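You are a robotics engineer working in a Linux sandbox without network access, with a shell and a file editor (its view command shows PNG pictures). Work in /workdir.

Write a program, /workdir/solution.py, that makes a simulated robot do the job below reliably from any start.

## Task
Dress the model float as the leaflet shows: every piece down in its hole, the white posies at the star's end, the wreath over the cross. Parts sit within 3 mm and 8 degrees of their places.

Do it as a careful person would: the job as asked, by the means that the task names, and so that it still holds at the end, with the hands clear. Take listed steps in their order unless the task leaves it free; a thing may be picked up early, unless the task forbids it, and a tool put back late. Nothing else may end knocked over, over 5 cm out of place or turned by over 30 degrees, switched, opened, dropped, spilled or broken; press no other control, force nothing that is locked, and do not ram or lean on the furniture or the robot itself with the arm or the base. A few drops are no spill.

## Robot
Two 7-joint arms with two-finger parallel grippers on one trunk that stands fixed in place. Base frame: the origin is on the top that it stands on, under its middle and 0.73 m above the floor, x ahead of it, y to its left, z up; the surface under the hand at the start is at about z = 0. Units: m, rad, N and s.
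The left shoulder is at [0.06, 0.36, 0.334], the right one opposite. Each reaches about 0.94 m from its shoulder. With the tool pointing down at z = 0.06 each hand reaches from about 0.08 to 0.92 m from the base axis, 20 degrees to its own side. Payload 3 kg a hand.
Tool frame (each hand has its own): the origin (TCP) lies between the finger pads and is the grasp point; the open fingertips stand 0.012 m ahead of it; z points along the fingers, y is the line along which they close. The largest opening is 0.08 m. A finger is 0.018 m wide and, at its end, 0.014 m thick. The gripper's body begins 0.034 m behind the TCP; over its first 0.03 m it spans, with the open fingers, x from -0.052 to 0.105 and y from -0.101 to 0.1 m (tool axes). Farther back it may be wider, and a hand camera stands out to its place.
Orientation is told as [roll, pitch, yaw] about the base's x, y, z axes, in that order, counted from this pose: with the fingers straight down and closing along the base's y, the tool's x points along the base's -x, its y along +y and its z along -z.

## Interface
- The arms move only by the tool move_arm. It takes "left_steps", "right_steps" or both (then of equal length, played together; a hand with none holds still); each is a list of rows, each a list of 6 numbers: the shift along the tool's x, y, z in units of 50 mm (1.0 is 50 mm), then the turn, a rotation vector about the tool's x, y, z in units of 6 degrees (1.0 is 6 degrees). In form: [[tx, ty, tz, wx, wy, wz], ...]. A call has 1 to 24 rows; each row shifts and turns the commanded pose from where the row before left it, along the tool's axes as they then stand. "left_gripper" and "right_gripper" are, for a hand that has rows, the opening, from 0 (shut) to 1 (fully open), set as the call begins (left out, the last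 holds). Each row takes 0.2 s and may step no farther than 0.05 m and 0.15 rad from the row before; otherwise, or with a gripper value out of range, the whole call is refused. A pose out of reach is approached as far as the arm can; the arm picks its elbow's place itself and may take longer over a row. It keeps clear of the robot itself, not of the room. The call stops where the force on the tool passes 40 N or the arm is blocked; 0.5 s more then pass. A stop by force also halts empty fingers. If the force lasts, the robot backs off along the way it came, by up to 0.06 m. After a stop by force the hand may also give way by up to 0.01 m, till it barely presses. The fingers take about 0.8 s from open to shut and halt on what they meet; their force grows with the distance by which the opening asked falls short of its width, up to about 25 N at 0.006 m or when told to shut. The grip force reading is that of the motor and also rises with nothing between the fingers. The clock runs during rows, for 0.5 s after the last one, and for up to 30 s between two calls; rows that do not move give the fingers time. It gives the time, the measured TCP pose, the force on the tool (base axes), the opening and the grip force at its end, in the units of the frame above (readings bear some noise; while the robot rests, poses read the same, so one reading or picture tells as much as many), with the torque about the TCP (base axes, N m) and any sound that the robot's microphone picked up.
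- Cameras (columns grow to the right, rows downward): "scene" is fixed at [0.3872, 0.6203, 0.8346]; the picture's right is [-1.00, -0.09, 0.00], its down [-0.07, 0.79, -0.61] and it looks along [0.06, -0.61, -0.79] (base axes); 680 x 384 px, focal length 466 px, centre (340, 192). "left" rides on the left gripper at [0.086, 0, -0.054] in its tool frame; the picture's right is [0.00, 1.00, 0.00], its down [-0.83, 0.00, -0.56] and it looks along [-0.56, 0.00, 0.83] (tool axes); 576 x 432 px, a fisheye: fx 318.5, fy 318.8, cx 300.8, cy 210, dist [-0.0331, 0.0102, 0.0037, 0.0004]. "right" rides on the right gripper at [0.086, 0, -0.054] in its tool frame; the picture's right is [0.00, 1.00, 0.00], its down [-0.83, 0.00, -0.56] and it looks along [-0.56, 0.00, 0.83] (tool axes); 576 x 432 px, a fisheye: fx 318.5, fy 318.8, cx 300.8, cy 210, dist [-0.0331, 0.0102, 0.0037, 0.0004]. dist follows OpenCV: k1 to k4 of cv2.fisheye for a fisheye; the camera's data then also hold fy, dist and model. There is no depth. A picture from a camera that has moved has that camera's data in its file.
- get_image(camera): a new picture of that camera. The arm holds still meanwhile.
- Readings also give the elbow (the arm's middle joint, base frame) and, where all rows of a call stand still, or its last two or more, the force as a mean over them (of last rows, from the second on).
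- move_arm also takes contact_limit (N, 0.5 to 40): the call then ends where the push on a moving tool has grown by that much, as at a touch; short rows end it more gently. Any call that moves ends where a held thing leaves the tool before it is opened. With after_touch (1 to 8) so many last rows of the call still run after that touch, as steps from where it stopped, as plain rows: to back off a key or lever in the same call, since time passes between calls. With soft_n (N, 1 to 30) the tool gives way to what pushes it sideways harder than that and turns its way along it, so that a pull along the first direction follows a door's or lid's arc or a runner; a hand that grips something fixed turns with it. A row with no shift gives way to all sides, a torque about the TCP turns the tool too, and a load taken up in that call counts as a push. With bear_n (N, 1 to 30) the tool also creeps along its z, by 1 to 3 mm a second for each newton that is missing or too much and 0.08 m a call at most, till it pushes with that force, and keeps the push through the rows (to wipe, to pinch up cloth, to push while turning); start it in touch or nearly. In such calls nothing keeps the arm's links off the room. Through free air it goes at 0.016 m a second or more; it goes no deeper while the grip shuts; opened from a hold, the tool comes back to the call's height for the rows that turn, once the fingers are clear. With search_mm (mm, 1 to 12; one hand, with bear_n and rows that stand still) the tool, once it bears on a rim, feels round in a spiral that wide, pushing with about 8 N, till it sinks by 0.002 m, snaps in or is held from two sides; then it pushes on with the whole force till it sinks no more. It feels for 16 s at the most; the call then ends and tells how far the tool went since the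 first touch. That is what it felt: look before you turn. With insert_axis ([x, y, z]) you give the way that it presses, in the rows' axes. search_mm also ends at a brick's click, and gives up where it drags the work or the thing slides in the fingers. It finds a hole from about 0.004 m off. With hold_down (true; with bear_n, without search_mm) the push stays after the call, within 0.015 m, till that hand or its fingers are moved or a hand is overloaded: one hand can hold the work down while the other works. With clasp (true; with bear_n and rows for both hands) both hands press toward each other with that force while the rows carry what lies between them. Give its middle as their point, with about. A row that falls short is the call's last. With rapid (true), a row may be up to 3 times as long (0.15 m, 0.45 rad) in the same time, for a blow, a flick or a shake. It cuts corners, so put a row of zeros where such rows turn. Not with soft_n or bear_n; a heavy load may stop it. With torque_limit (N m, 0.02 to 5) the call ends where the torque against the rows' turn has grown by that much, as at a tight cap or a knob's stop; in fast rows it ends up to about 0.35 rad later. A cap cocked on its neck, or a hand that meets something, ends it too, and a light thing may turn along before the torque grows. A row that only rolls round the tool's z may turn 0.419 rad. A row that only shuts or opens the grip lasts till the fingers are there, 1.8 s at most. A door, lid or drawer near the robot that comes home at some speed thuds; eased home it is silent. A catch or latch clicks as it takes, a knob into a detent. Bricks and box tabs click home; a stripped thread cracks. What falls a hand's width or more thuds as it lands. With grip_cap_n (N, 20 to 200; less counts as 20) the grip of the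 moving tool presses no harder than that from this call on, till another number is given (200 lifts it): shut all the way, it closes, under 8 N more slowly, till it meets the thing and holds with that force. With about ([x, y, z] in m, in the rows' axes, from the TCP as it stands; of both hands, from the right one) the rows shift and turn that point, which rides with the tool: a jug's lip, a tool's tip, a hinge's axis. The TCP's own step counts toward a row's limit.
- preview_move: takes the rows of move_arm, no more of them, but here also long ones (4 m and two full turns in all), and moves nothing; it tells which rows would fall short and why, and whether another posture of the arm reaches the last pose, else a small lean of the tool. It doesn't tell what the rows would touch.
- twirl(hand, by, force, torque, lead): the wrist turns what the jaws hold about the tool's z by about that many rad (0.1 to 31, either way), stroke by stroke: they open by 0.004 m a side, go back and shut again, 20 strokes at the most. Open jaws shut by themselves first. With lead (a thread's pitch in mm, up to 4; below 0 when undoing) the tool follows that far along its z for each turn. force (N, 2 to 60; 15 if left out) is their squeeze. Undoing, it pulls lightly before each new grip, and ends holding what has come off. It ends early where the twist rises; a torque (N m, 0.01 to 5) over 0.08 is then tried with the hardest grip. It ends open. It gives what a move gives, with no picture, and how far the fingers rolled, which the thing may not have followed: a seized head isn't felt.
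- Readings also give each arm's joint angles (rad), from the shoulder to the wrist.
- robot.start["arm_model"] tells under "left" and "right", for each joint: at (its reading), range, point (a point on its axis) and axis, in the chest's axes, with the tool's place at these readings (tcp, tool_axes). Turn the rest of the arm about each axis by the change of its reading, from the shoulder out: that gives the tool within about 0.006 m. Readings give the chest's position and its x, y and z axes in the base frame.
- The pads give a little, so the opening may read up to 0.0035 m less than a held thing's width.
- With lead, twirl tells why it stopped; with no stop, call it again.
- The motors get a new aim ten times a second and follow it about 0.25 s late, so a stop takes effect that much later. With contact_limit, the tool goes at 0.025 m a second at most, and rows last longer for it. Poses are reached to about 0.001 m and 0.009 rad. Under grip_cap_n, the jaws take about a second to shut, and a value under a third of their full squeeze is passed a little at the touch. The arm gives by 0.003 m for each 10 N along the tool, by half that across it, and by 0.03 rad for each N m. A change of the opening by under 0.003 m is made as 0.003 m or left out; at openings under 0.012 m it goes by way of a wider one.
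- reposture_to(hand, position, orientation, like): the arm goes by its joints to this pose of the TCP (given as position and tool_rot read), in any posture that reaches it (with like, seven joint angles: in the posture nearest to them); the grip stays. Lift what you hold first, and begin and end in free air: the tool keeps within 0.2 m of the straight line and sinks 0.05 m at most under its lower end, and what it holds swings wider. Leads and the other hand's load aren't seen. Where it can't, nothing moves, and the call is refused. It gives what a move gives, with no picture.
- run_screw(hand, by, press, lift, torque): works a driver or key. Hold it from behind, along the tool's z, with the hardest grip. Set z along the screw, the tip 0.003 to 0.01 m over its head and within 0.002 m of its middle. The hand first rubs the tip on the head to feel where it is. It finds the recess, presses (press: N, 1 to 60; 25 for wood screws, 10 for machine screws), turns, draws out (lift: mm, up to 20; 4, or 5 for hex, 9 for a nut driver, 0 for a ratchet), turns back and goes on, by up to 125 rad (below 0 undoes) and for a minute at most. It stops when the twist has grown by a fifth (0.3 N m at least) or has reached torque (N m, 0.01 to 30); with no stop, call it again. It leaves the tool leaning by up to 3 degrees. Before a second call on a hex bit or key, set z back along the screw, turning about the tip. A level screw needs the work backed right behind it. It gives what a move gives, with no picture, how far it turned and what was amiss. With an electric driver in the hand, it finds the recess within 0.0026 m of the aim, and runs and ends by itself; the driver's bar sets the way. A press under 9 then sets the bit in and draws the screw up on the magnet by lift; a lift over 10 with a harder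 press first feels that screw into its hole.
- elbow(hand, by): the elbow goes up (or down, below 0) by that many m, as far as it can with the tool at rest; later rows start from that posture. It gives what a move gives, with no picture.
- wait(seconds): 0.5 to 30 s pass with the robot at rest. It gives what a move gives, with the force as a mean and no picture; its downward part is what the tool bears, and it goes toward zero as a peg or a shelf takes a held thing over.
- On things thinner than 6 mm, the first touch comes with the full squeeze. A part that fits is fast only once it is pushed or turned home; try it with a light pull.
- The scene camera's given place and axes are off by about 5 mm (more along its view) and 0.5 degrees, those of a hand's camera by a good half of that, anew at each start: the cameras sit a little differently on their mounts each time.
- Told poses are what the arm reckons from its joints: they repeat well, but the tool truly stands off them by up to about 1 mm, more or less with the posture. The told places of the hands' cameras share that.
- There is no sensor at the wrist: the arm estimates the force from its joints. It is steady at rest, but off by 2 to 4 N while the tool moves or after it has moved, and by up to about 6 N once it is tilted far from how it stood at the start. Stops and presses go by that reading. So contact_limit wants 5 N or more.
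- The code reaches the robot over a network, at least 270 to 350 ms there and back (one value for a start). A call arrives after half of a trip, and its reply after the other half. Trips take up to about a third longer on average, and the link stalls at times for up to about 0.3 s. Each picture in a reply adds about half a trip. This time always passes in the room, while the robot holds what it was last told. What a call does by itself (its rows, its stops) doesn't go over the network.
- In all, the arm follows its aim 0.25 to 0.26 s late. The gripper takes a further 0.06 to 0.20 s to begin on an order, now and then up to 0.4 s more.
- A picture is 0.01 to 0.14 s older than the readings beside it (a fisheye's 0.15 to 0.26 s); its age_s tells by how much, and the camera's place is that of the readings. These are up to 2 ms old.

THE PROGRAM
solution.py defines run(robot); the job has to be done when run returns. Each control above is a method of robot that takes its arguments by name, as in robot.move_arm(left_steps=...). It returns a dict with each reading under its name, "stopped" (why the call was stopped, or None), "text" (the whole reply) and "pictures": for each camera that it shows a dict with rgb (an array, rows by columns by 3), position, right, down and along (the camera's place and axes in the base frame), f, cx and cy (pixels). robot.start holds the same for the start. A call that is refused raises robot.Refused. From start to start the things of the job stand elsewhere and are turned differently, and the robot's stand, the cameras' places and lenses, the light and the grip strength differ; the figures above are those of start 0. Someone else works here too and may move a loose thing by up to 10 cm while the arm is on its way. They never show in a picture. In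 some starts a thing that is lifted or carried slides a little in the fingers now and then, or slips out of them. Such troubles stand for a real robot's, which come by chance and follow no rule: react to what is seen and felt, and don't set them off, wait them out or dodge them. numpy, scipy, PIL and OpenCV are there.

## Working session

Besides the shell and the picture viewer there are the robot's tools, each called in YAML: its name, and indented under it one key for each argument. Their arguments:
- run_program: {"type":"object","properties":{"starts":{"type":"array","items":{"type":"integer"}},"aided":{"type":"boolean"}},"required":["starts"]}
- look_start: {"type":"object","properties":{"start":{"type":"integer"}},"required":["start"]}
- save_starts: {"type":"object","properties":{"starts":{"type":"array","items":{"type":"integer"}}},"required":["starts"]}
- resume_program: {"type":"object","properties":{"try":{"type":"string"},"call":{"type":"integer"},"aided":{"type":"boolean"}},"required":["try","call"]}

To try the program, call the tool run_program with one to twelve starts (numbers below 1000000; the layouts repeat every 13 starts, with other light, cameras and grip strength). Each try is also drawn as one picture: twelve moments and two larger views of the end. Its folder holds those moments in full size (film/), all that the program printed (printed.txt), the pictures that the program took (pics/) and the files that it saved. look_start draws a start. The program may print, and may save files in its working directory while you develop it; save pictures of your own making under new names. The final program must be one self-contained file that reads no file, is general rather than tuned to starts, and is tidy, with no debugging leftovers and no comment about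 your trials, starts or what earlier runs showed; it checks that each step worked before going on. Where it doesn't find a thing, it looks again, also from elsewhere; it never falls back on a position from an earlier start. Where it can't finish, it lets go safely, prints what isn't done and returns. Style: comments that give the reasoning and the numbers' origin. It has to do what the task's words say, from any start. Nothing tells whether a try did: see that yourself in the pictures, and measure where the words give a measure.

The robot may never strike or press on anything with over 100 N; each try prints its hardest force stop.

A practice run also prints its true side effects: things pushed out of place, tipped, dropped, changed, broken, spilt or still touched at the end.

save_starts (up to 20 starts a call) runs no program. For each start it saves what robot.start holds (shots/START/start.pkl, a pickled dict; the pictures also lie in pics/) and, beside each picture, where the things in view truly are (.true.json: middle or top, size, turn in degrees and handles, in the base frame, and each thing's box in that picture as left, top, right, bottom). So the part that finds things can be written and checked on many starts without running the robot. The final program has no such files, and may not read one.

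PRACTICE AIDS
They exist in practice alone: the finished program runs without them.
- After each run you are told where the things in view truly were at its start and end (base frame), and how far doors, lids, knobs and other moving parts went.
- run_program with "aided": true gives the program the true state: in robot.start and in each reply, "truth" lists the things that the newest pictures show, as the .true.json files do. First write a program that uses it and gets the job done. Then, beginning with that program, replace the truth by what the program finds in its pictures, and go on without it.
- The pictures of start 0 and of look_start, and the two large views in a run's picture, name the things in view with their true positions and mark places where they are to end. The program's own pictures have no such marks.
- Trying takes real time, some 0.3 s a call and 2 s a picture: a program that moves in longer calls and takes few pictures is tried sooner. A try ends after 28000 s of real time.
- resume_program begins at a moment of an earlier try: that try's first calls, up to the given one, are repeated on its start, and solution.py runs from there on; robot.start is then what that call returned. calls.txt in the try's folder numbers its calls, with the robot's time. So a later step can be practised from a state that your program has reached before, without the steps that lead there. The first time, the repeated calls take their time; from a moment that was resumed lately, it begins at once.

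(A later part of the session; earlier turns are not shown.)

```bash
cd /workdir && cat src/70_job.py dev/hook.py
```

```text
# ---------------------------------------------------------------- the job

# The sweep over the table: the spot that a camera looks at, its heading (degrees) and its lean (rad).
# Each part of the table shows in three pictures or more, and the headings differ enough to calibrate by.
SWEEP = {"right": [(0.66, -0.3, 45, 0), (0.7, -0.15, 0, 0.15), (0.55, -0.38, -45, 0),
                   (0.43, 0, -60, 0.1), (0.43, 0, 45, 0), (0.43, 0.02, 110, 0.3)],
         "left": [(0.3, 0.3, 0, 0.1), (0.45, 0.02, 45, 0), (0.43, 0, -45, 0),
                  (0.4, 0.02, -120, 0.2), (0.15, 0.17, -135, 0.25), (0.2, 0.2, -45, 0)]}
# How far a piece may be from where it was gripped (tool axes), and how far from a guess once it has slid.
FIRM = np.array([1 * MM, 1.5 * MM, 1 * MM, 2 * DEG, 1.5 * DEG, 5 * DEG])
SLID = np.array([4 * MM, 1.5 * MM, 4 * MM, 3 * DEG, 8 * DEG, 8 * DEG])
PATIENCE = 6  # setbacks with one place before it is left open


class Job:
    def __init__(self, robot):
        readings = dict(robot.start)
        self.arms = left, right = [Arm(robot, side, readings) for side in ("left", "right")]
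        left.other, right.other = right, left
        self.scene = None
        self.setbacks = dict.fromkeys(PLACES, 0)

    # ------------------------------------------------------------ moving and looking

    def go(self, arm, goal, heights, opening=None):
        path = find_path(arm, goal, heights)
        if stopped := (arm.follow(path, opening=opening) if path else "there is no clear way"):
            raise Trouble(f"the {arm.side} hand didn't get to its aim: {stopped}")

    def park(self, arm, heights):
        if not arm.is_at(home(arm), 0.01):
            self.go(arm, home(arm), heights)
            arm.straighten()

    def look(self, arm, expected=None):
        """A picture, in which the load is measured first: it may have slid."""
        view = arm.look()
        if arm.load:
            self.find_load(arm, view, expected)
        view.robot_parts += [holder.held for holder in self.arms if holder.load]
        return view

    def look_at(self, arm, target, heading, lean=0.45, distance=0.2, heights=None):
        """Take the camera over a target; unless told otherwise, so high that a thing that was moved isn't hit."""
        scenery = None if heights is UNSEEN else self.scene.heights()
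        heights = heights or self.scene.safe_heights()
        self.park(arm.other, heights)
        self.go(arm, viewpoint(arm, np.asarray(target), heading, lean, distance, heights, scenery), heights,
                opening=None if arm.load else OPEN)
        return self.look(arm)

    def find_load(self, arm, view, expected):
        load, tool = arm.load, arm.tool
        if arm.width < 4 * MM:  # the thinnest part of any piece is an 8 mm pin
            arm.load = None
            raise Trouble(f"the {load.kind} has slipped out of the fingers")
        others = self.scene.around(arm.held, 0)
        best = Fit(load.model, tool @ load.gripped, [view], FIRM, tool, others, spreads=(5, 2.5, 1.5))
        if best.support < 0.55:
            # It slides between the pads and turns about the line that they close along.
            slides = RANDOM.normal(size=(1500, 6)) * (7 * MM, 0, 11 * MM, 0, 12 * DEG, 0)
            poses = tool @ pose(slides[:, :3], rot(slides[:, 3:])) @ load.gripped
            backdrop = [Backdrop(view, self.scene.table, self.scene.things)]
            guesses = list(poses[np.argsort(-judge(backdrop, load.model, poses, every=2)[0])[:6]])
            guesses += [tool @ load.gripped] + ([] if expected is None else [expected])
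            slid = max((Fit(load.model, T, [view], SLID, tool, others, spreads=(6, 4, 2.5, 1.5)) for T in guesses),
                       key=lambda fit: fit.support)
            if slid.support > best.support + 0.12:
                best, load.gripped = slid, inv(tool) @ slid.T
        load.T = inv(tool) @ best.T
        load.support = best.support

    # ------------------------------------------------------------ taking stock

    def survey(self):
        """Look over the whole table from above all that can stand on it."""
        sweeps = {}
        for arm in self.arms:
            shift = RANDOM.uniform(-25, 25) if self.scene else 0  # a second sweep shouldn't miss what the first did
            sweeps[arm] = [self.look_at(arm, (x, y, 0), (heading + shift) * DEG, lean, 0.39, UNSEEN)
                           for x, y, heading, lean in SWEEP[arm.side]]
        views = [view for arm in self.arms for view in sweeps[arm]]
        untuned = [arm for arm in self.arms[::-1] if not arm.calibrated]
        for arm in untuned:
            arm.mount[:], arm.white[:] = np.eye(4), table_colour(sweeps[arm])
        scene = Scene(views, self.arms)
        for arm in untuned:
            calibrate(scene.float, sweeps[arm], arm.mount)
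        scene.take_stock(views, self.scene)
        self.scene = scene
        for arm in untuned:
            self.tune(arm, sweeps[arm])

    def tune(self, arm, far_views):
        """Near views of the float tell a camera's shift on its mount from its turn; far ones alone can't."""
        scene, facing_in = self.scene, -arm.sign * 45 * DEG
        views = [self.look_at(arm, spot(scene.float.T, (0, 0, 0.09)), facing_in + turn * DEG, lean, 0.19, scene.heights())
                 for turn, lean in ((-90, 0.5), (0, 0.3), (90, 0.5))]
        calibrate(scene.float, far_views + views, arm.mount, scene.but(scene.float))
        for view in views:
            scene.confirm([view])
        arm.calibrated = True

    # ------------------------------------------------------------ taking a piece

    def choose_pick(self, pieces, places, arms):
        """The best way to take one of the pieces that also leads on to its place."""
        scene, wide = self.scene, self.scene.heights()
        picks = [pick for piece in pieces for pick in list_picks(piece, scene.but(piece), arms, wide)]
        whim = 0.5 * self.setbacks[places[0]]  # after a setback, not the same way again
        tried = set()
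        for pick in sorted(picks, key=lambda pick: -pick.merit + whim * RANDOM.normal()):
            load = pick.load
            like = (pick.arm, pick.site, *np.round(load.T[:3, 2], 1), round(load.T[2, 3] / (3 * MM)),
                    *np.round(load.T[:3, 0] * bool(TURNS[load.kind]), 1))
            if like not in tried:
                tried.add(like)
                if (pick.site.role == "other" or pick.site.role == "head" and self.choose_place(pick.arm, load, places)
                        or pick.site.role == "foot" and plan_handover(pick.arm, load, scene.safe_heights())):
                    return pick
        return None

    def measure(self, piece, views):
        """Find the piece and what stands near it as this hand's camera sees them."""
        scene = self.scene
        scene.confirm(views[-1:])
        for other in scene.loose:
            if other is not piece and other.slack is FLAT and np.linalg.norm(other.centre - piece.centre) < 0.16:
                fit = Fit(other.model, other.T, views[-1:], FLAT / 2, others=scene.around(other))
                if fit.count > 25 and fit.support > 0.55:
                    other.T = fit.T
        fit = scene.fit(piece, views[-1:] if piece.slack is FLAT else views, spreads=(6, 4, 2, 1.5))
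        if fit.support < 0.35:
            raise Trouble(f"the {piece.kind} isn't where it was")

    def take(self, pick, places):
        arm, piece, scene = pick.arm, pick.piece, self.scene
        # One view places a piece that rests on a known level; a leaning one needs views from several sides.
        views = [self.look_at(arm, piece.centre, heading_of(pick.tool) + turn * DEG)
                 for turn in ((0,) if piece.slack is FLAT else (-70, 70, 0))]
        self.measure(piece, views)
        for _ in range(3):
            if not (pick := self.choose_pick([piece], places, [arm])):
                return
            hover = clear_above(ahead(pick.tool, -RUN_IN), None, scene.heights(), 0.03)
            self.go(arm, hover, scene.heights(), pick.opening)
            before = piece.T
            views.append(self.look(arm))
            self.measure(piece, views)
            shift = spot(piece.T - before, UP * pick.site.height)
            if np.linalg.norm(shift) < 2 * MM:
                break
        tool = shifted(pick.tool, shift)
        if not arm.feel_to([ahead(tool, -RUN_IN), tool]):
            arm.follow([ahead(arm.aim, -0.01)])
            raise Trouble(f"the hand met something on its way to the {piece.kind}")
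        self.close_on(arm, piece, pick.site, pick.opening)
        scene.loose.remove(piece)
        arm.follow([raised(arm.aim, 0.03)], step=0.006)
        self.look(arm)

    def close_on(self, arm, piece, site, opening):
        arm.grip(0)
        if abs(arm.width - site.width) > 5 * MM:  # the pads give by up to 3.5 mm
            arm.grip(opening)
            arm.follow([ahead(arm.aim, -RUN_IN)])
            raise Trouble(f"the fingers didn't close on the {piece.kind} as they should")
        arm.load = Load(piece, arm.tool, site, opening)

    def hand_over(self, giver, give, take):
        """The other hand takes the piece by its head, from where its own camera sees it."""
        taker, load, site, heights = giver.other, giver.load, SITES[giver.load.kind][0], self.scene.safe_heights()
        planned, grip = load.T, inv(give @ load.T) @ take
        self.park(taker, heights)
        self.go(giver, give, heights)
        self.look(giver)
        if not sits_at(load.kind, load.T, planned, 2.5 * MM):
            return  # it has slid, so the meeting is planned anew
        piece, views = giver.held, []
        self.go(taker, ahead(piece.T @ grip, -0.09), heights, site.opening)
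        try:
            for back in (0.035, 0):
                views.append(taker.look())
                fit = Fit(piece.model, giver.held.T, views, np.array([2.5 * MM] * 3 + [2 * DEG] * 3), spreads=(6, 4, 2, 1.5))
                if fit.support < 0.35:
                    raise Trouble(f"the {load.kind} isn't where the {giver.side} hand should hold it")
                piece.T = fit.T if TURNS[load.kind] else turned_like(fit.T, piece.T, 0)
                if not taker.feel_to([ahead(piece.T @ grip, -back)]):
                    raise Trouble("the hands met")
            self.close_on(taker, piece, site, site.opening)
        except Trouble:
            taker.follow([ahead(take, -0.1)], step=0.02)
            raise
        giver.load = None
        giver.grip(load.opening + 4 * MM)
        giver.follow([ahead(giver.aim, -0.08)], step=0.02)
        self.park(giver, heights)
        self.look(taker)

    # ------------------------------------------------------------ putting it in

    def choose_place(self, arm, load, places):
        """The first of the places that the load can be put into, and the tool's pose for that."""
        scene = self.scene
        for place in places:
            if place.kind == load.kind:
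                goal = scene.goal(place)
                tool = plan_place(arm, load, goal, spot_map(scene.things, goal[:3, 3]), scene.heights())
                if tool is not None:
                    return place, tool
        return None

    def measure_goal(self, place, view):
        """Where the piece is to end as this camera sees it; what carries it stands a little loose in its own hole."""
        scene = self.scene
        scene.confirm([view])
        if not place.on:
            return scene.goal(place)
        carrier = scene.seated[place.on]
        play = np.array([MM, MM, 1e-6, 1 * DEG, 1 * DEG, 3 * DEG])
        fit = Fit(carrier.model, carrier.T, [view], play, carrier.T, scene.around(carrier), spreads=(4, 2, 1.5))
        return (fit.T if fit.support > 0.4 else carrier.T) @ inv(place.on.T) @ place.T

    def seat(self, arm, place, tool):
        scene, load = self.scene, arm.load
        scene.confirm([self.look_at(arm, scene.goal(place)[:3, 3], heading_of(tool))])
        if not (choice := self.choose_place(arm, load, [place])):
            return
        goal, tool = scene.goal(place), choice[1]
        near = spot_map(scene.things, goal[:3, 3])
        depth = -near.room(carry(goal, load.model.cloud), MM).min()  # how far it has to go in
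        self.go(arm, clear_above(tool, load, scene.heights(), depth + 0.02), scene.heights())
        for lift in (depth + 4 * MM, -2 * MM):
            goal = turned_like(self.measure_goal(place, self.look(arm)), arm.held.T, TURNS[load.kind])
            tool = goal @ inv(load.T)
            if not clearance(near, tool[None], load.opening)[0]:
                return  # it has slid, so the way in is planned anew
            arm.feel_to([raised(tool, max(depth + 4 * MM, arm.tool[2, 3] - tool[2, 3])), raised(tool, lift)], step=0.02 if lift > 0 else 0.004)
        if arm.tool[2, 3] - tool[2, 3] > 3 * MM:
            arm.feel_for_hole()
        self.look(arm, expected=goal)
        if not sits_at(load.kind, arm.held.T, goal, 3.5 * MM):
            arm.follow([raised(arm.aim, depth + 0.02)], step=0.006)
            raise Trouble(f"the {load.kind} doesn't go into its place")
        arm.load = None
        arm.grip(load.opening)
        arm.follow([raised(arm.aim, 0.05)], step=0.0125)
        view = self.look(arm)
        piece = Thing(load.kind, load.model, goal, SETTLED * (1, 1, 1, 1, 1, 4))
        fit = scene.fit(piece, [view], spreads=(4, 2, 1.5))
        if fit.support < 0.35 or not sits_at(load.kind, piece.T, goal, 2.5 * MM):
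            raise Trouble(f"the {load.kind} didn't stay in its place")
        scene.seat(place)

    # ------------------------------------------------------------ the whole

    def due(self):
        """The open places of the first step that has any, but for those given up."""
        places = [place for place in PLACES if place not in self.scene.seated and self.setbacks[place] < PATIENCE
                  and (not place.on or place.on in self.scene.seated)]
        return [place for place in places if place.step == places[0].step]

    def advance(self, places):
        """Do the next thing toward filling one of the places."""
        scene = self.scene
        if arm := next((arm for arm in self.arms if arm.load), None):
            if choice := self.choose_place(arm, arm.load, places):
                self.seat(arm, *choice)
            elif meetings := plan_handover(arm, arm.load, scene.safe_heights()):
                self.hand_over(arm, *meetings[0])
            else:
                raise NotImplementedError("lay down")
            return
        pieces = [piece for piece in scene.loose if any(piece.kind == place.kind for place in places)]
        pick = self.choose_pick(pieces, places, self.arms)
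        if pick and pick.site.role != "other":
            self.take(pick, places)
        else:
            print("no way to take", places[0].kind)
            for place in places:
                self.setbacks[place] = PATIENCE

    def run(self):
        surveyed, places = False, []
        for _ in range(200):
            try:
                if not surveyed:
                    self.survey()
                    surveyed = True
                if not (places := self.due()):
                    break
                self.advance(places)
            except Trouble as trouble:
                print(f"Setback: {trouble}.")
                surveyed = False
                if places:
                    self.setbacks[places[0]] += 1
        for arm in self.arms:
            self.park(arm, UNSEEN)


def run(robot):
    Job(robot).run()

# ---- dev hook
import pickle as _pk, time as _tm, sys as _sys, builtins as _bi, functools as _ft
np.set_printoptions(precision=2,suppress=True,linewidth=220)
_log=open('log.txt','w',buffering=1)
def log(*a): _bi.print(*a,file=_log)
def print(*a): _bi.print(f'[{_N[0]}]',*a); log('PRINT',*a)
_order=Arm.order; _look=Arm.look; _N=[0,0]; _J=[None]; _TR=[None]
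def _o(self,control,**k):
    _N[0]+=1; st=_order(self,control,**k); r=self.readings
    rows=k.get(self.side+'_steps',[]); opt={a.replace(self.side+'_','')[:4]:(round(b,2) if isinstance(b,float) else b) for a,b in k.items() if not a.endswith('_steps') and a not in('like','position','orientation','hand','insert_axis')}
    log(f"    [{_N[0]}] t{r['t']:.0f} {self.side[0]} {control[:4]} n{len(rows)}",*[f'{a}={b}' for a,b in opt.items()],(self.tool[:3,3]*1e3).round(1),'q',self.joints.round(1),'F',self.reading('force').round(0),'w%.1f'%(self.width*1e3),(st or '')[:110].replace('the force on the tool changed by as much as was asked','TOUCH').split(';')[0], r['text'][r['text'].find('search'):][:200] if 'search_mm' in k else '', 'SOUND '+str(r.get('sound')) if r.get('sound') else '')
    return st
def _l(self,*a,**k):
    _N[0]+=1; _N[1]+=1; r=self.robot.get_image
    class P:
        def get_image(s,**kw):
            x=r(**kw); p=dict(x['pictures'][self.side]); p['reading']={a:b for a,b in self.readings.items() if a not in('pictures','truth','arm_model','text')}; p['truth']=_TR[0]=x.get('truth'); p['mount']=self.mount.copy(); p['white']=self.white.copy(); p['side']=self.side
            p['load']=None if self.load is None else (self.load.kind,self.load.T,self.load.gripped)
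            S=_J[0].scene; p['things']=[(t.kind,t.T,t.slack is FLAT) for t in S.things] if S else []
            q=dict(p); q['rgb']=cv2.imencode('.png',np.asarray(p['rgb']))[1]; _pk.dump(q,open('v%03d.pkl'%_N[1],'wb')); return x
    keep=self.robot; self.robot=P()
    try: v=_look(self,*a,**k)
    finally: self.robot=keep
    v.name='v%03d'%_N[1]; log(f'    [{_N[0]}] look',self.side,v.name); return v
Arm.order=_o; Arm.look=_l
_NAME={id(m):k for k,m in [*MODELS.items(),('float',FLOAT),('board',BOARD),('leaflet',LEAFLET)]}
_fit=Fit.__init__
def _f(self,model,T,views,*a,**k):
    _fit(self,model,T,views,*a,**k)
    f=_sys._getframe(1); who=f.f_code.co_name
    if who=='fit': who=f.f_back.f_code.co_name
    if who in('rate','<genexpr>') or self.count==0: return
    c=spot(self.T,model.centre); d=(c-spot(T,model.centre))*1e3; tr=''
    for t in _TR[0] or []:
        if _NAME[id(model)].split()[-1] in t['name'] and np.linalg.norm(c-t['centre'])<.02: tr='true-err %s'%((c-t['centre'])*1e3).round(1)
    log(f'      fit {who} {_NAME[id(model)]} n{self.count} s{self.support:.2f} w{self.weakest:.2f} d{d.round(1)} r{(turn_of(self.T[:3,:3]@T[:3,:3].T)/DEG).round(1)}',tr)
Fit.__init__=_f
def _d(x):
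    if isinstance(x,Pick): return f"<{x.piece.kind} {(x.piece.centre*1e3).round()} {x.arm.side} {x.site.role}{x.site.height*1e3:.0f} m{x.margin*1e3:.1f} tilt{angle(x.tool[:3,2],-UP)/DEG:.0f} op{x.opening*1e3:.0f}>"
    if isinstance(x,Arm): return x.side
    if isinstance(x,Place): return f'{x.kind}@{(x.T[:2,3]*1e3).round()}'
    if isinstance(x,Thing): return f'{x.kind}{(x.centre*1e3).round()}'
    return ''
def _wrap(name):
    fn=getattr(Job,name,None)
    if fn is None: return
    def w(self,*a,**k):
        _J[0]=self; t=_tm.process_time()
        if name not in('choose_pick','find_load','run'): log('>',name,*map(_d,a))
        r=fn(self,*a,**k)
        if name=='choose_pick': log('  chose',_d(r),'%.1fs'%(_tm.process_time()-t))
        if name=='find_load': L=a[0].load; log('      load',L.kind,(L.T[:3,3]*1e3).round(1),L.T[:3,2].round(3),'s%.2f'%L.support)
        if name=='tune': log('  mount',(a[0].mount[:3,3]*1e3).round(1),(turn_of(a[0].mount[:3,:3])/DEG).round(2))
        if name=='survey':
            S=self.scene; log('  scene float',(S.float.T[:2,3]*1e3).round(),round(np.arctan2(S.float.T[1,0],S.float.T[0,0])/DEG,1),'boards',len(S.boards),'seated',len(S.seated),'missing',{k:S.missing(k) for k in MODELS if S.missing(k)},'odd',[_d(p)+('' if p.slack is FLAT else 'FREE') for p in S.loose if p.T[2,2]<.99],'cpu %.0f'%(_tm.process_time()-t))
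        return r
    setattr(Job,name,w)
for _n in 'run survey tune choose_pick take hand_over seat find_load lay_down push search'.split(): _wrap(_n)
```

```bash
cd /workdir && cat dev/util.py dev/f3.py dev/p1.py dev/p3.py dev/p5.py dev/sub.py dev/lg.sh; ls runs
```

```text
from lib import *
import pickle,glob,time,json
np.set_printoptions(precision=2,suppress=True,linewidth=200)
def load(f): return pickle.load(open(f,'rb'))
def toolpose(r,h): return pose(r[h+'_position'],Rotation.from_euler('xyz',r[h+'_tool_rot']).as_matrix()@FINGERS_DOWN)
def mkview(f,h,mount):
    p=load(f); v=View(p,mount,np.ones(3),toolpose(p['reading'],h),p['reading'][h+'_width']); v.name=f.split('/')[-1][:-4]; v.p=p; return v
def draw(view,things,S=3,crop=None,others=True):
    im=cv2.resize(view.rgb[:,:,::-1],None,fx=S,fy=S,interpolation=cv2.INTER_CUBIC)
    for t in things:
        P,N,_=outline(view,t.model,t.T,[o for o in things if o is not t] if others else [],3 if t.model.radius<.1 else 6)
        for u in view.project(carry(t.T,P)): cv2.circle(im,tuple(int(x) for x in ((u+.5)*S-.5)*16),16,(255,0,0) if t.model.radius<.1 else (255,0,255),-1,cv2.LINE_AA,4)
    if crop is not None:
        c,w,h=crop; u=((view.project(np.array(c))+.5)*S).astype(int); im=cv2.copyMakeBorder(im,h,h,w,w,0); u=np.clip(u,0,np.array(im.shape[1::-1])-[2*w,2*h]); im=im[u[1]+h//2:u[1]+h//2+h,u[0]+w//2:u[0]+w//2+w]
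    return im
def sheet(ims,cols,out='pics/a.png'):
    H=max(i.shape[0] for i in ims);W=max(i.shape[1] for i in ims)
    o=np.zeros((H*((len(ims)+cols-1)//cols),W*cols,3),np.uint8)
    for k,i in enumerate(ims): o[H*(k//cols):H*(k//cols)+i.shape[0],W*(k%cols):W*(k%cols)+i.shape[1]]=i
    cv2.imwrite(out,o)
SURV={int(d.split('start')[1]):d for d in sorted(glob.glob('runs/007_*')+glob.glob('runs/008_*'))}
def truth(s):
    T={}
    for c in ('scene','left','right'):
        for t in json.load(open(f'shots/{s}/pics/000_{c}.true.json'))['things']: T[(t['name'],tuple(t['centre']))]=t
    return list(T.values())
def yaw(T): return np.degrees(np.arctan2(T[1,0],T[0,0]))
def ortho(view,T,model,z0,z1,half,S=8):
    # picture of the plane through the axis, facing the camera
    e=spot(inv(T),view.eye); u=unit(np.cross([0,0,1],e))
    zz=np.arange(z1,z0,-1/S); xx=np.arange(-half,half,1/S)
    P=(xx[None,:,None]*u+zz[:,None,None]*UP)*MM
    px=view.project(carry(T,P.reshape(-1,3))).reshape(len(zz),len(xx),2).astype(np.float32)
    im=cv2.remap(view.rgb[:,:,::-1],px,None,cv2.INTER_CUBIC)
    pts,_,_=outline(view,model,T,[],1)
    n=np.cross(u,UP); t=(0-e@n)/((pts-e)@n); Q=(e+(pts-e)*t[:,None])/MM
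    for q in Q: cv2.circle(im,(int((q@u+half)*S),int((z1-q[2])*S)),1,(255,0,0),-1)
    for z in range(int(z0)//10*10+10,int(z1),10):
        y=int((z1-z)*S); cv2.line(im,(0,y),(12,y),(0,255,255),1); cv2.putText(im,str(z),(12,y+4),0,.4,(0,255,255),1)
    for x in range(-half//5*5,half,5): X=int((x+half)*S); cv2.line(im,(X,0),(X,10 if x%10 else 20),(0,255,255),1)
    return im
def surv(s,hands=('right','left')):
    C=load('dev/cal.pkl')[s]
    return [mkview(f,h,C[h][0]) for h in hands for f in sorted(glob.glob(f'{SURV[s]}/{h[0]}?.pkl'))],C[hands[0]][1]
def orthophoto(v,z,x0,x1,y0,y1,S):
    xs=np.arange(x1,x0,-1e-3/S); ys=np.arange(y1,y0,-1e-3/S)
    P=np.stack([*np.meshgrid(xs,ys,indexing='ij'),np.full((len(xs),len(ys)),z)],-1)
    return cv2.remap(v.rgb[:,:,::-1],v.project(P).astype(np.float32),None,cv2.INTER_CUBIC)
def plan(v,T,z,hx,hy,S=3,grid=20):
    xs=np.arange(-hx,hx,1/S); ys=np.arange(hy,-hy,-1/S)
    X,Y=np.meshgrid(xs,ys); P=np.stack([X,Y,np.full(X.shape,z)],-1)*MM
    im=cv2.remap(v.rgb[:,:,::-1],v.project(carry(T,P.reshape(-1,3))).reshape(*X.shape,2).astype(np.float32),None,cv2.INTER_CUBIC)
    for x in range(-(hx//grid)*grid,hx,grid):
        cv2.putText(im,str(x),(int((x+hx)*S)-8,12),0,.35,(0,255,255))
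        for y in range(-(hy//grid)*grid,hy,grid): cv2.circle(im,(int((x+hx)*S),int((hy-y)*S)),1,(255,255,0),-1)
    for y in range(-(hy//grid)*grid,hy,grid): cv2.putText(im,str(y),(0,int((hy-y)*S)+4),0,.35,(0,255,255))
    return im
def rv(run,n):
    p=load(f'runs/{run}/v%03d.pkl'%n); p['rgb']=cv2.imdecode(p['rgb'],1); h=p['side']
    o='left' if h=='right' else 'right'; v=View(p,p['mount'],p.get('white',np.ones(3)),toolpose(p['reading'],h),p['reading'][h+'_width'],[Thing('hand',Model(gripper_solids(p['reading'][o+'_width']),spacing=None),toolpose(p['reading'],o))]); v.p=p; v.name='v%03d'%n; v.side=h; return v
def label(im,t): im=np.ascontiguousarray(im); cv2.putText(im,t,(4,16),0,.55,(0,255,255),2); return im
def show(run,ns,cols=4,S=.75): sheet([label(cv2.resize(rv(run,n).rgb[:,:,::-1],None,fx=S,fy=S),str(n)) for n in ns],cols)
KIND={'gilt candlestick':'candlestick','little lantern':'lantern','brass knocker':'knocker','white posy':'white posy','pink posy':'pink posy','little taper':'taper','wooden cross':'cross','yellow wreath':'wreath'}
def tthing(t):
    if t['name']=='model float': return Thing('float',FLOAT,flat_pose(*t['centre'][:2],0,t['yaw']*DEG))
    m=MODELS[KIND[t['name']]]; A=rot(UP*t['yaw']*DEG)@rot((t['tilt']*DEG,0,0)); return Thing(KIND[t['name']],m,pose(t['centre']-A@m.centre,A))
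ALL={**MODELS,'float':FLOAT,'board':BOARD,'leaflet':LEAFLET,'stand':STAND}
def things_of(v): return [Thing(k,ALL[k],T,FLAT if f else FREE) for k,T,f in v.p['things']]
def over(run,n,S=2,nxt=True):
    v=rv(run,n); src=v
    if nxt:
        try: src=rv(run,n+1)
        except Exception: pass
    th=[t for t in things_of(src) if t.kind not in('stand',)]
    if v.p['load']: k,T,G=(src.p['load'] if src.p['load'] and src.side==v.side else v.p['load']); th.append(Thing(k,MODELS[k],v.tool@T))
    return label(draw(v,th,S),str(n))
class Rb: pass
def job_at(run,n,s=None):
    v=rv(run,n); s=int(run.split('start')[1])%13 if s is None else s
    r=Rb(); r.start=load(f'shots/{s}/start.pkl'); J=Job(r); J.arms[0].readings.update(v.p['reading'])
    S=Scene.__new__(Scene); th=things_of(v); S.arms=J.arms; g=lambda k:[t for t in th if t.kind==k]
    S.stand,S.float,S.boards,S.leaflet=g('stand')[0],g('float')[0],g('board'),(g('leaflet')+[None])[0]
    S.table=load(f'/tmp/prep{22 if s==9 else s}.pkl')[0].table; S.loose=[]; S.seated={}
    for t in th:
        if t.kind in MODELS:
            pl=[p for p in PLACES if p.kind==t.kind and sits_at(t.kind,t.T,S.goal(p),.003)]
            if pl: S.seated[pl[0]]=t
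            else: S.loose.append(t)
    J.scene=S
    if v.p['load']:
        k,T,G=v.p['load']; a=[a for a in J.arms if a.side==v.side][0]; a.load=Load(Thing(k,MODELS[k],a.tool@T),a.tool,SITES[k][0],SITES[k][0].opening); a.load.T=T; a.load.gripped=G
    return J,v
def desc(p): return f"{p.arm.side[0]} {p.site.role}{p.site.height*1e3:.0f} m{p.margin*1e3:.1f} tilt{np.degrees(angle(p.tool[:3,2],-UP)):.0f} pitch{np.degrees(angle(p.tool[:3,2],-p.piece.T[:3,2])):.0f}"
# rebuild scenes offline from the saved surveys: python -m dev.f3 v|q starts
from dev.util import *
import sys
def arms_of(s):
    r=Rb(); r.start=load(f'shots/{s}/start.pkl'); J=Job(r); return J
def report(s,S,verbose=True):
    TR=[t for t in truth(s) if t['name'] in KIND]; used=set(); out=[]
    for p in S.loose:
        d=[np.linalg.norm(p.centre-t['centre']) for t in TR]; k=int(np.argmin(d)); t=TR[k]
        tilt=np.degrees(angle(p.T[:3,2],UP))
        if d[k]<.02: used.add(k); e=(p.centre-t['centre'])*1e3; bad=KIND[t['name']]!=p.kind or np.abs(e).max()>3 or abs(tilt-t['tilt'])>8; x=f"{'**' if bad else ''} {KIND[t['name']]} {e.round(1)} tilt{t['tilt']}"
        else: x='(no truth)'; bad=tilt>8
        if verbose or bad or p.slack is FREE: print('  %-12s'%p.kind,(p.centre*1e3).round(),'tilt %.0f'%tilt,'FREE' if p.slack is FREE else '','%.2f'%p.support,x)
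    print(s,'missing',{k:S.missing(k) for k in MODELS if S.missing(k)},'unmatched truth',[(t['name'],t['centre']) for k,t in enumerate(TR) if k not in used],'lowest',np.sort([p.support for p in S.loose])[:3])
def build(s):
    J=arms_of(s); VV={}
    for a in J.arms:
        VV[a]=[mkview(f,a.side,a.mount) for f in sorted(glob.glob(f'{SURV[s]}/{a.side[0]}[0-5].pkl'))]
        a.white[:]=table_colour(VV[a])
        for v in VV[a]: v.white=a.white
    V=[v for a in J.arms for v in VV[a]]; S=Scene(V,J.arms)
    for a in J.arms[::-1]: calibrate(S.float,VV[a],a.mount)
    S.take_stock(V,None); return S,V
def save(s,S):
    pickle.dump((S.table,[(t.kind,t.T,t.slack is FLAT) for t in S.things]),open(f'dev/scene{s}.pkl','wb'))
def job_of(s):
    J=arms_of(s); table,th=load(f'dev/scene{s}.pkl'); th=[Thing(k,ALL[k],T,FLAT if f else FREE) for k,T,f in th]
    S=Scene.__new__(Scene); S.arms=J.arms; g=lambda k:[t for t in th if t.kind==k]
    S.stand,S.float,S.boards,S.leaflet=g('stand')[0],g('float')[0],g('board'),(g('leaflet')+[None])[0]
    S.table=table; S.loose=[t for t in th if t.kind in MODELS]; S.seated={}; J.scene=S
    for a in J.arms:
        q=a.solve(home(a)[None])[0][0]; put(a,home(a),q)
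    return J
def put(a,T,q):
    a.readings[a.side+'_position']=T[:3,3]; a.readings[a.side+'_tool_rot']=Rotation.from_matrix(T[:3,:3]@FINGERS_DOWN).as_euler('xyz'); a.readings[a.side+'_joint angles']=q
STARTS=[0,1,2,3,4,5,6,7,8,22,10,11,12]
if __name__=='__main__':
  for s in list(map(int,sys.argv[2:])) or STARTS:
    t0=time.process_time(); S,V=build(s); print('t %.1f'%(time.process_time()-t0),end=' '); report(s,S,sys.argv[1]=='v'); save(s,S)
# planning-level feasibility over the saved scenes
from dev.f3 import *
if __name__=='__main__':
  for s in list(map(int,sys.argv[1:])) or STARTS:
    J=job_of(s); S=J.scene; t0=time.process_time()
    while places:=J.due():
        cands=[p for p in S.loose if any(p.kind==q.kind for q in places)]
        if not cands: print(s,'missing',places[0].kind); S.seat(places[0]); continue
        k=J.choose_pick(cands,places,J.arms)
        p=k.piece if k else cands[0]; tilt=np.degrees(angle(p.T[:3,2],UP))
        if not k or k.margin<.003 or tilt>5 or k.site.role!='head': print(s,p.kind,(p.centre*1e3).round(),'tilt %.0f'%tilt,desc(k) if k else 'NONE')
        S.loose.remove(p); S.seat([q for q in places if q.kind==p.kind][0])
    print('   t',round(time.process_time()-t0))
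from dev.f3 import *
def hmap(things,c,piece=None,half=.17,tools=(),op=.03):
    H=Heights(things,c,half,MM).map; im=cv2.applyColorMap(np.clip(H/.16*255,0,255).astype(np.uint8),cv2.COLORMAP_TURBO); im[H==0]=(60,60,60)
    px=lambda p:((p[...,:2]-c[:2]+half)/MM).astype(int)
    if piece is not None:
        m=Heights([piece],c,half,MM).map>0; im[m]=(255,255,255); u=px(spot(piece.T,(0,0,-.008))); cv2.circle(im,(u[1],u[0]),3,(0,0,255),-1)
    for T in tools:
        for u in px(carry(T,np.vstack([BODY[BODY[:,2]>-.06][::2],fingers(op)[::3]]))):
            if 0<=min(u) and max(u)<len(im): im[u[0],u[1]]=(255,0,255)
    return np.ascontiguousarray(im[::-1,::-1])
CASES=[(0,535,-162),(1,685,-254),(2,111,219),(2,151,276),(3,211,325),(4,454,-159),(5,547,-66),(6,575,-24),(6,300,71),(6,704,-238),(8,54,167),(8,555,-54),(22,131,263),(22,120,204),(10,127,221),(10,460,-163),(11,708,-35),(11,145,264),(12,743,-84),(12,57,184),(12,120,203),(7,731,-215),(10,676,-269),(0,252,102)]
def stage(s,x,y):
    J=job_of(s); S=J.scene
    p=min(S.loose,key=lambda t:np.linalg.norm(t.centre[:2]*1e3-(x,y))); kinds=[pl.kind for pl in PLACES]
    for pl in PLACES[:kinds.index(p.kind)]:
        c=[t for t in S.loose if t.kind==pl.kind]
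        if c: S.loose.remove(c[0])
        S.seat(pl)
    return J,p
if __name__=='__main__':
    ims=[]
    for c in CASES:
        J,p=stage(*c); ims.append(label(hmap(J.scene.things,p.centre,p,half=.15),f'{c[0]} {p.kind}'))
    sheet(ims,6)
from dev.p3 import *
def orientations(step=15,most=50):
    out=[]
    for t in range(0,most+1,10):
        for a in np.arange(0,360,360/max(1,int(2*np.pi*np.sin(t*DEG)/(12*DEG)))):
            out.append(rot(t*DEG*np.array([np.cos(a*DEG),np.sin(a*DEG),0]))@rot(np.outer(np.arange(0,360,step)*DEG,UP))@FINGERS_DOWN)
    return np.concatenate(out)
O=orientations(7.5)
def rough(piece,others,skew=42):
    without=spot_map(others,piece.centre); out=[]
    for site in SITES[piece.kind]:
        R=O; ax=piece.T[:3,:3]
        c=np.abs(R[:,:,1]@ax[:,{'round':2,'x':0,'y':1,'z':2}[site.across]])
        sk=np.arcsin(c.clip(0,1)) if site.across=='round' else np.arccos(c.clip(0,1))
        R=R[sk<skew*DEG]; sk=sk[sk<skew*DEG]
        tools=pose(spot(piece.T,UP*site.height),R)
        P=carry(inv(tools)@piece.T,piece.model.cloud)
        slab=(np.abs(P[...,0])<.0115)&(P[...,2]<.014)
        w=2*np.where(slab,np.abs(P[...,1]),0).max(1)+2*FINGER_GAP
        w=np.ceil(w/.004)*.004
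        for op in np.unique(w[w<=.0801]):
            T=tools[w==op]; s=sk[w==op]
            short=1.6*MM-without.room(carry(T,fingers(op)[::3]),0).min(1,initial=1)
            T=shifted(T,np.outer(np.maximum(short,0),UP))[short<9*MM]; s=s[short<9*MM]
            m=np.minimum(clearance(without,T,op),clearance(without,ahead(T,-RUN_IN),op))
            out+=[(site,T[k],op,s[k],m[k]) for k in np.flatnonzero(m>=2*MM)]
    return out
if __name__=='__main__':
  print(len(O))
  for c in CASES[int(sys.argv[1])::2]:
    J,p=stage(*c); S=J.scene; wide=S.heights(); t=''; t0=time.process_time()
    for name,others in(('all',S.but(p)),('fix',S.fixtures+list(S.seated.values()))):
        t+=f'\n    {name}: '; G=rough(p,others)
        for site in SITES[p.kind]:
            g=[x for x in G if x[0] is site]
            if g:
                tools=np.array([x[1] for x in g]); t+=f'{site.role}{site.height*1e3:.0f} n{len(g)} m{max(x[4] for x in g)*1e3:.0f} sk{min(x[3] for x in g)/DEG:.0f} reach '+'/'.join(str((reachable(a,tools[:400],wide)[0]>.12).sum()) for a in J.arms)+'; '
        if G: break
    print(c,p.kind,'%.0fs'%(time.process_time()-t0),t)
def sub(f,a,b,n=1):
    f='/workdir/'+f; s=open(f).read(); assert s.count(a)>=1,(f,a); open(f,'w').write(s.replace(a,b) if n==0 else s.replace(a,b,n))
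def cut(f,a,b,new=''):
    f='/workdir/'+f; s=open(f).read(); i=s.index(a); j=s.index(b,i) if b else len(s); open(f,'w').write(s[:i]+new+s[j:])
#!/bin/bash
# brief log: steps, prints, stops
grep -E '^>|PRINT|scene|search|stopped|SOUND' runs/$1/log.txt | cut -c1-${2:-150} | awk '!(p==$0){print} {p=$0}'
002_start1
003_start9
004_start9
006_start9
007_start0
007_start1
007_start2
007_start3
008_start10
008_start11
008_start12
008_start22
008_start4
008_start5
008_start6
008_start7
008_start8
009_start3
009_start9
010_start7
011_start7
012_start12
013_start12
014_start12
```

```bash
cd /workdir && cat dev/w5.py; cat dev/x2.py | head -70; grep -n "preview" runs/014_start12/log.txt | head -5; sed -n 1,12p runs/014_start12/printed.txt | cut -c1-400
```

```text
from dev.w2 import *
from dev.f3 import arms_of
J=arms_of(9)
def balls(arm,q):
    tools,p,a=arm.forward(q); p,a,T=p[0],a[0],tools[0]
    fore=unit(p[4]-p[3]); B=[]
    B+=[(p[1]+s*a[1]*.07,.06) for s in(-1,1)]+[(p[1]+(p[2]-p[1])*t,.06) for t in(.3,.55,.8)]
    B+=[(p[3]+s*a[3]*.055,.06) for s in(-1,1)]
    B+=[(p[4]+a[4]*d,.058) for d in(.3,.23)]
    B+=[(p[4]+a[4]*d+a[5]*e*SIDE,r) for d,e,r in((.16,.04,.05),(.08,.075,.045),(0,.075,.055))]
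    B+=[(p[4],.055),(spot(T,(0,0,-.22)),.055)]
    return B
import sys
SIDE=float(sys.argv[1]); ims=[]
for f in sorted(glob.glob('runs/004_start9/h?.pkl'))[0:4:2]:
    p=load(f); r=p['reading']; h=min(('left','right'),key=lambda h:np.linalg.norm(np.array(r[h+'_position'])-p['position'])); o='left' if h=='right' else 'right'
    v=mkview(f,h,np.eye(4)); im=cv2.resize(v.rgb[:,:,::-1],None,fx=1.5,fy=1.5,interpolation=cv2.INTER_CUBIC)
    for c,rad in balls(J.arms[o=='right'],np.array([r[o+'_joint angles']])):
        n=unit(c-v.eye); u=unit(np.cross(n,UP)); w=np.cross(n,u); t=np.linspace(0,6.3,40)[:,None]
        cv2.polylines(im,[(v.project(c+rad*(u*np.cos(t)+w*np.sin(t)))*1.5).astype(np.int32)],False,(255,0,255),1,cv2.LINE_AA)
    ims.append(im)
# the scene camera sees the left arm at the start
for s in (0,9):
    st=load(f'shots/{s}/start.pkl'); P=st['pictures']['scene']; im=cv2.resize(P['rgb'][:,:,::-1],None,fx=1.27,fy=1.27); J=arms_of(s)
    A=np.array([P['right'],P['down'],P['along']])
    for arm in J.arms:
      for c,rad in balls(arm,arm.joints[None]):
        n=unit(c-P['position']); u=unit(np.cross(n,UP)); w=np.cross(n,u); t=np.linspace(0,6.3,40)[:,None]; X=(c+rad*(u*np.cos(t)+w*np.sin(t))-P['position'])@A.T
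        cv2.polylines(im,[((X[:,:2]/X[:,2:]*P['f']+(P['cx'],P['cy']))*1.27).astype(np.int32)],False,(255,0,255),1,cv2.LINE_AA)
    ims.append(im)
sheet(ims,2)
import re
def run(robot):
    J=Job(robot); _J[0]=J; L,R=J.arms
    def rep(arm,q):
        T=arm.forward(np.array(q)[None])[0][0]
        arm.order("reposture_to", hand=arm.side, position=T[:3, 3].tolist(), like=list(q), orientation=Rotation.from_matrix(T[:3, :3] @ FINGERS_DOWN).as_euler("xyz").tolist()); arm.aim=arm.tool
    def prev(arm,goals):
        rows=[];at=arm.tool
        for g in goals:
            ch=inv(at)@g; at=g; rows.append(np.r_[ch[:3,3]/.05,turn_of(ch[:3,:3])/(6*DEG)].tolist())
        try: r=robot.preview_move(**{arm.side+'_steps':rows})['text']
        except robot.Refused as e: return None,0,'REFUSED '+str(e)
        m=re.search(r'\(row (\d+): (.*?); short by ([0-9.]+) m',r)
        return (int(m[1])-1,float(m[3]),m[2][-12:]) if m else (None,0,r)
    def tuck(b): rep(L,[-b,0,b-.44,1.9,0,1.25,-.785])
    tuck(-45*DEG)
    R.follow([pose((.35,0.05,.38),FINGERS_DOWN)])
    out=[]
    def probe(b,z,yw,pitch=0,roll=0):
        # yw 0: back box toward the column; pitch>0: leaning away from the column
        d=np.array([np.cos(b*DEG),np.sin(b*DEG),0]); t=np.cross(UP,d)
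        A=rot(t*pitch*DEG)@rot(d*roll*DEG)@rot(UP*(b+180+yw)*DEG)@FINGERS_DOWN
        rs=np.r_[.27,np.linspace(.24,.07,19)]
        g=[pose(np.array([.06,.36,z])+d*r,A) for r in rs]
        top=pose((.35,.1,.3),A); qs=np.linspace(R.joints,R.solve(top[None])[0][0],4)[1:]
        k,s,why=prev(R,[*R.forward(qs)[0],*g])
        r=None if k is None or k<4 else rs[k-3]+s
        out.append((b,z,yw,pitch,roll,r,why)); log(b,z,yw,pitch,roll,r and round(r*1e3),why)
    for b in (-105,-90,-75,-60,-45,-30,-15,0,15):
        for yw in (0,-90,90): probe(b,.014,yw)
    for z in (.03,.05,.07,.09,.1,.11,.12,.14):
        probe(-45,z,0); probe(-45,z,90)
    for yw in range(-180,180,15): probe(-45,.014,yw)
    for yw in (0,180,90,-90,45,135):
        for p in (15,30,45,60,85): probe(-45,.014 if p<80 else .05,yw,p)
    for yw in (0,):
        for ro in (-40,-20,20,40): probe(-45,.014,yw,10,ro)
    R.grip(0)
    for p in (45,60,85): probe(-45,.014 if p<80 else .05,180,p)
    _pk.dump(out,open('probe.pkl','wb'))
```

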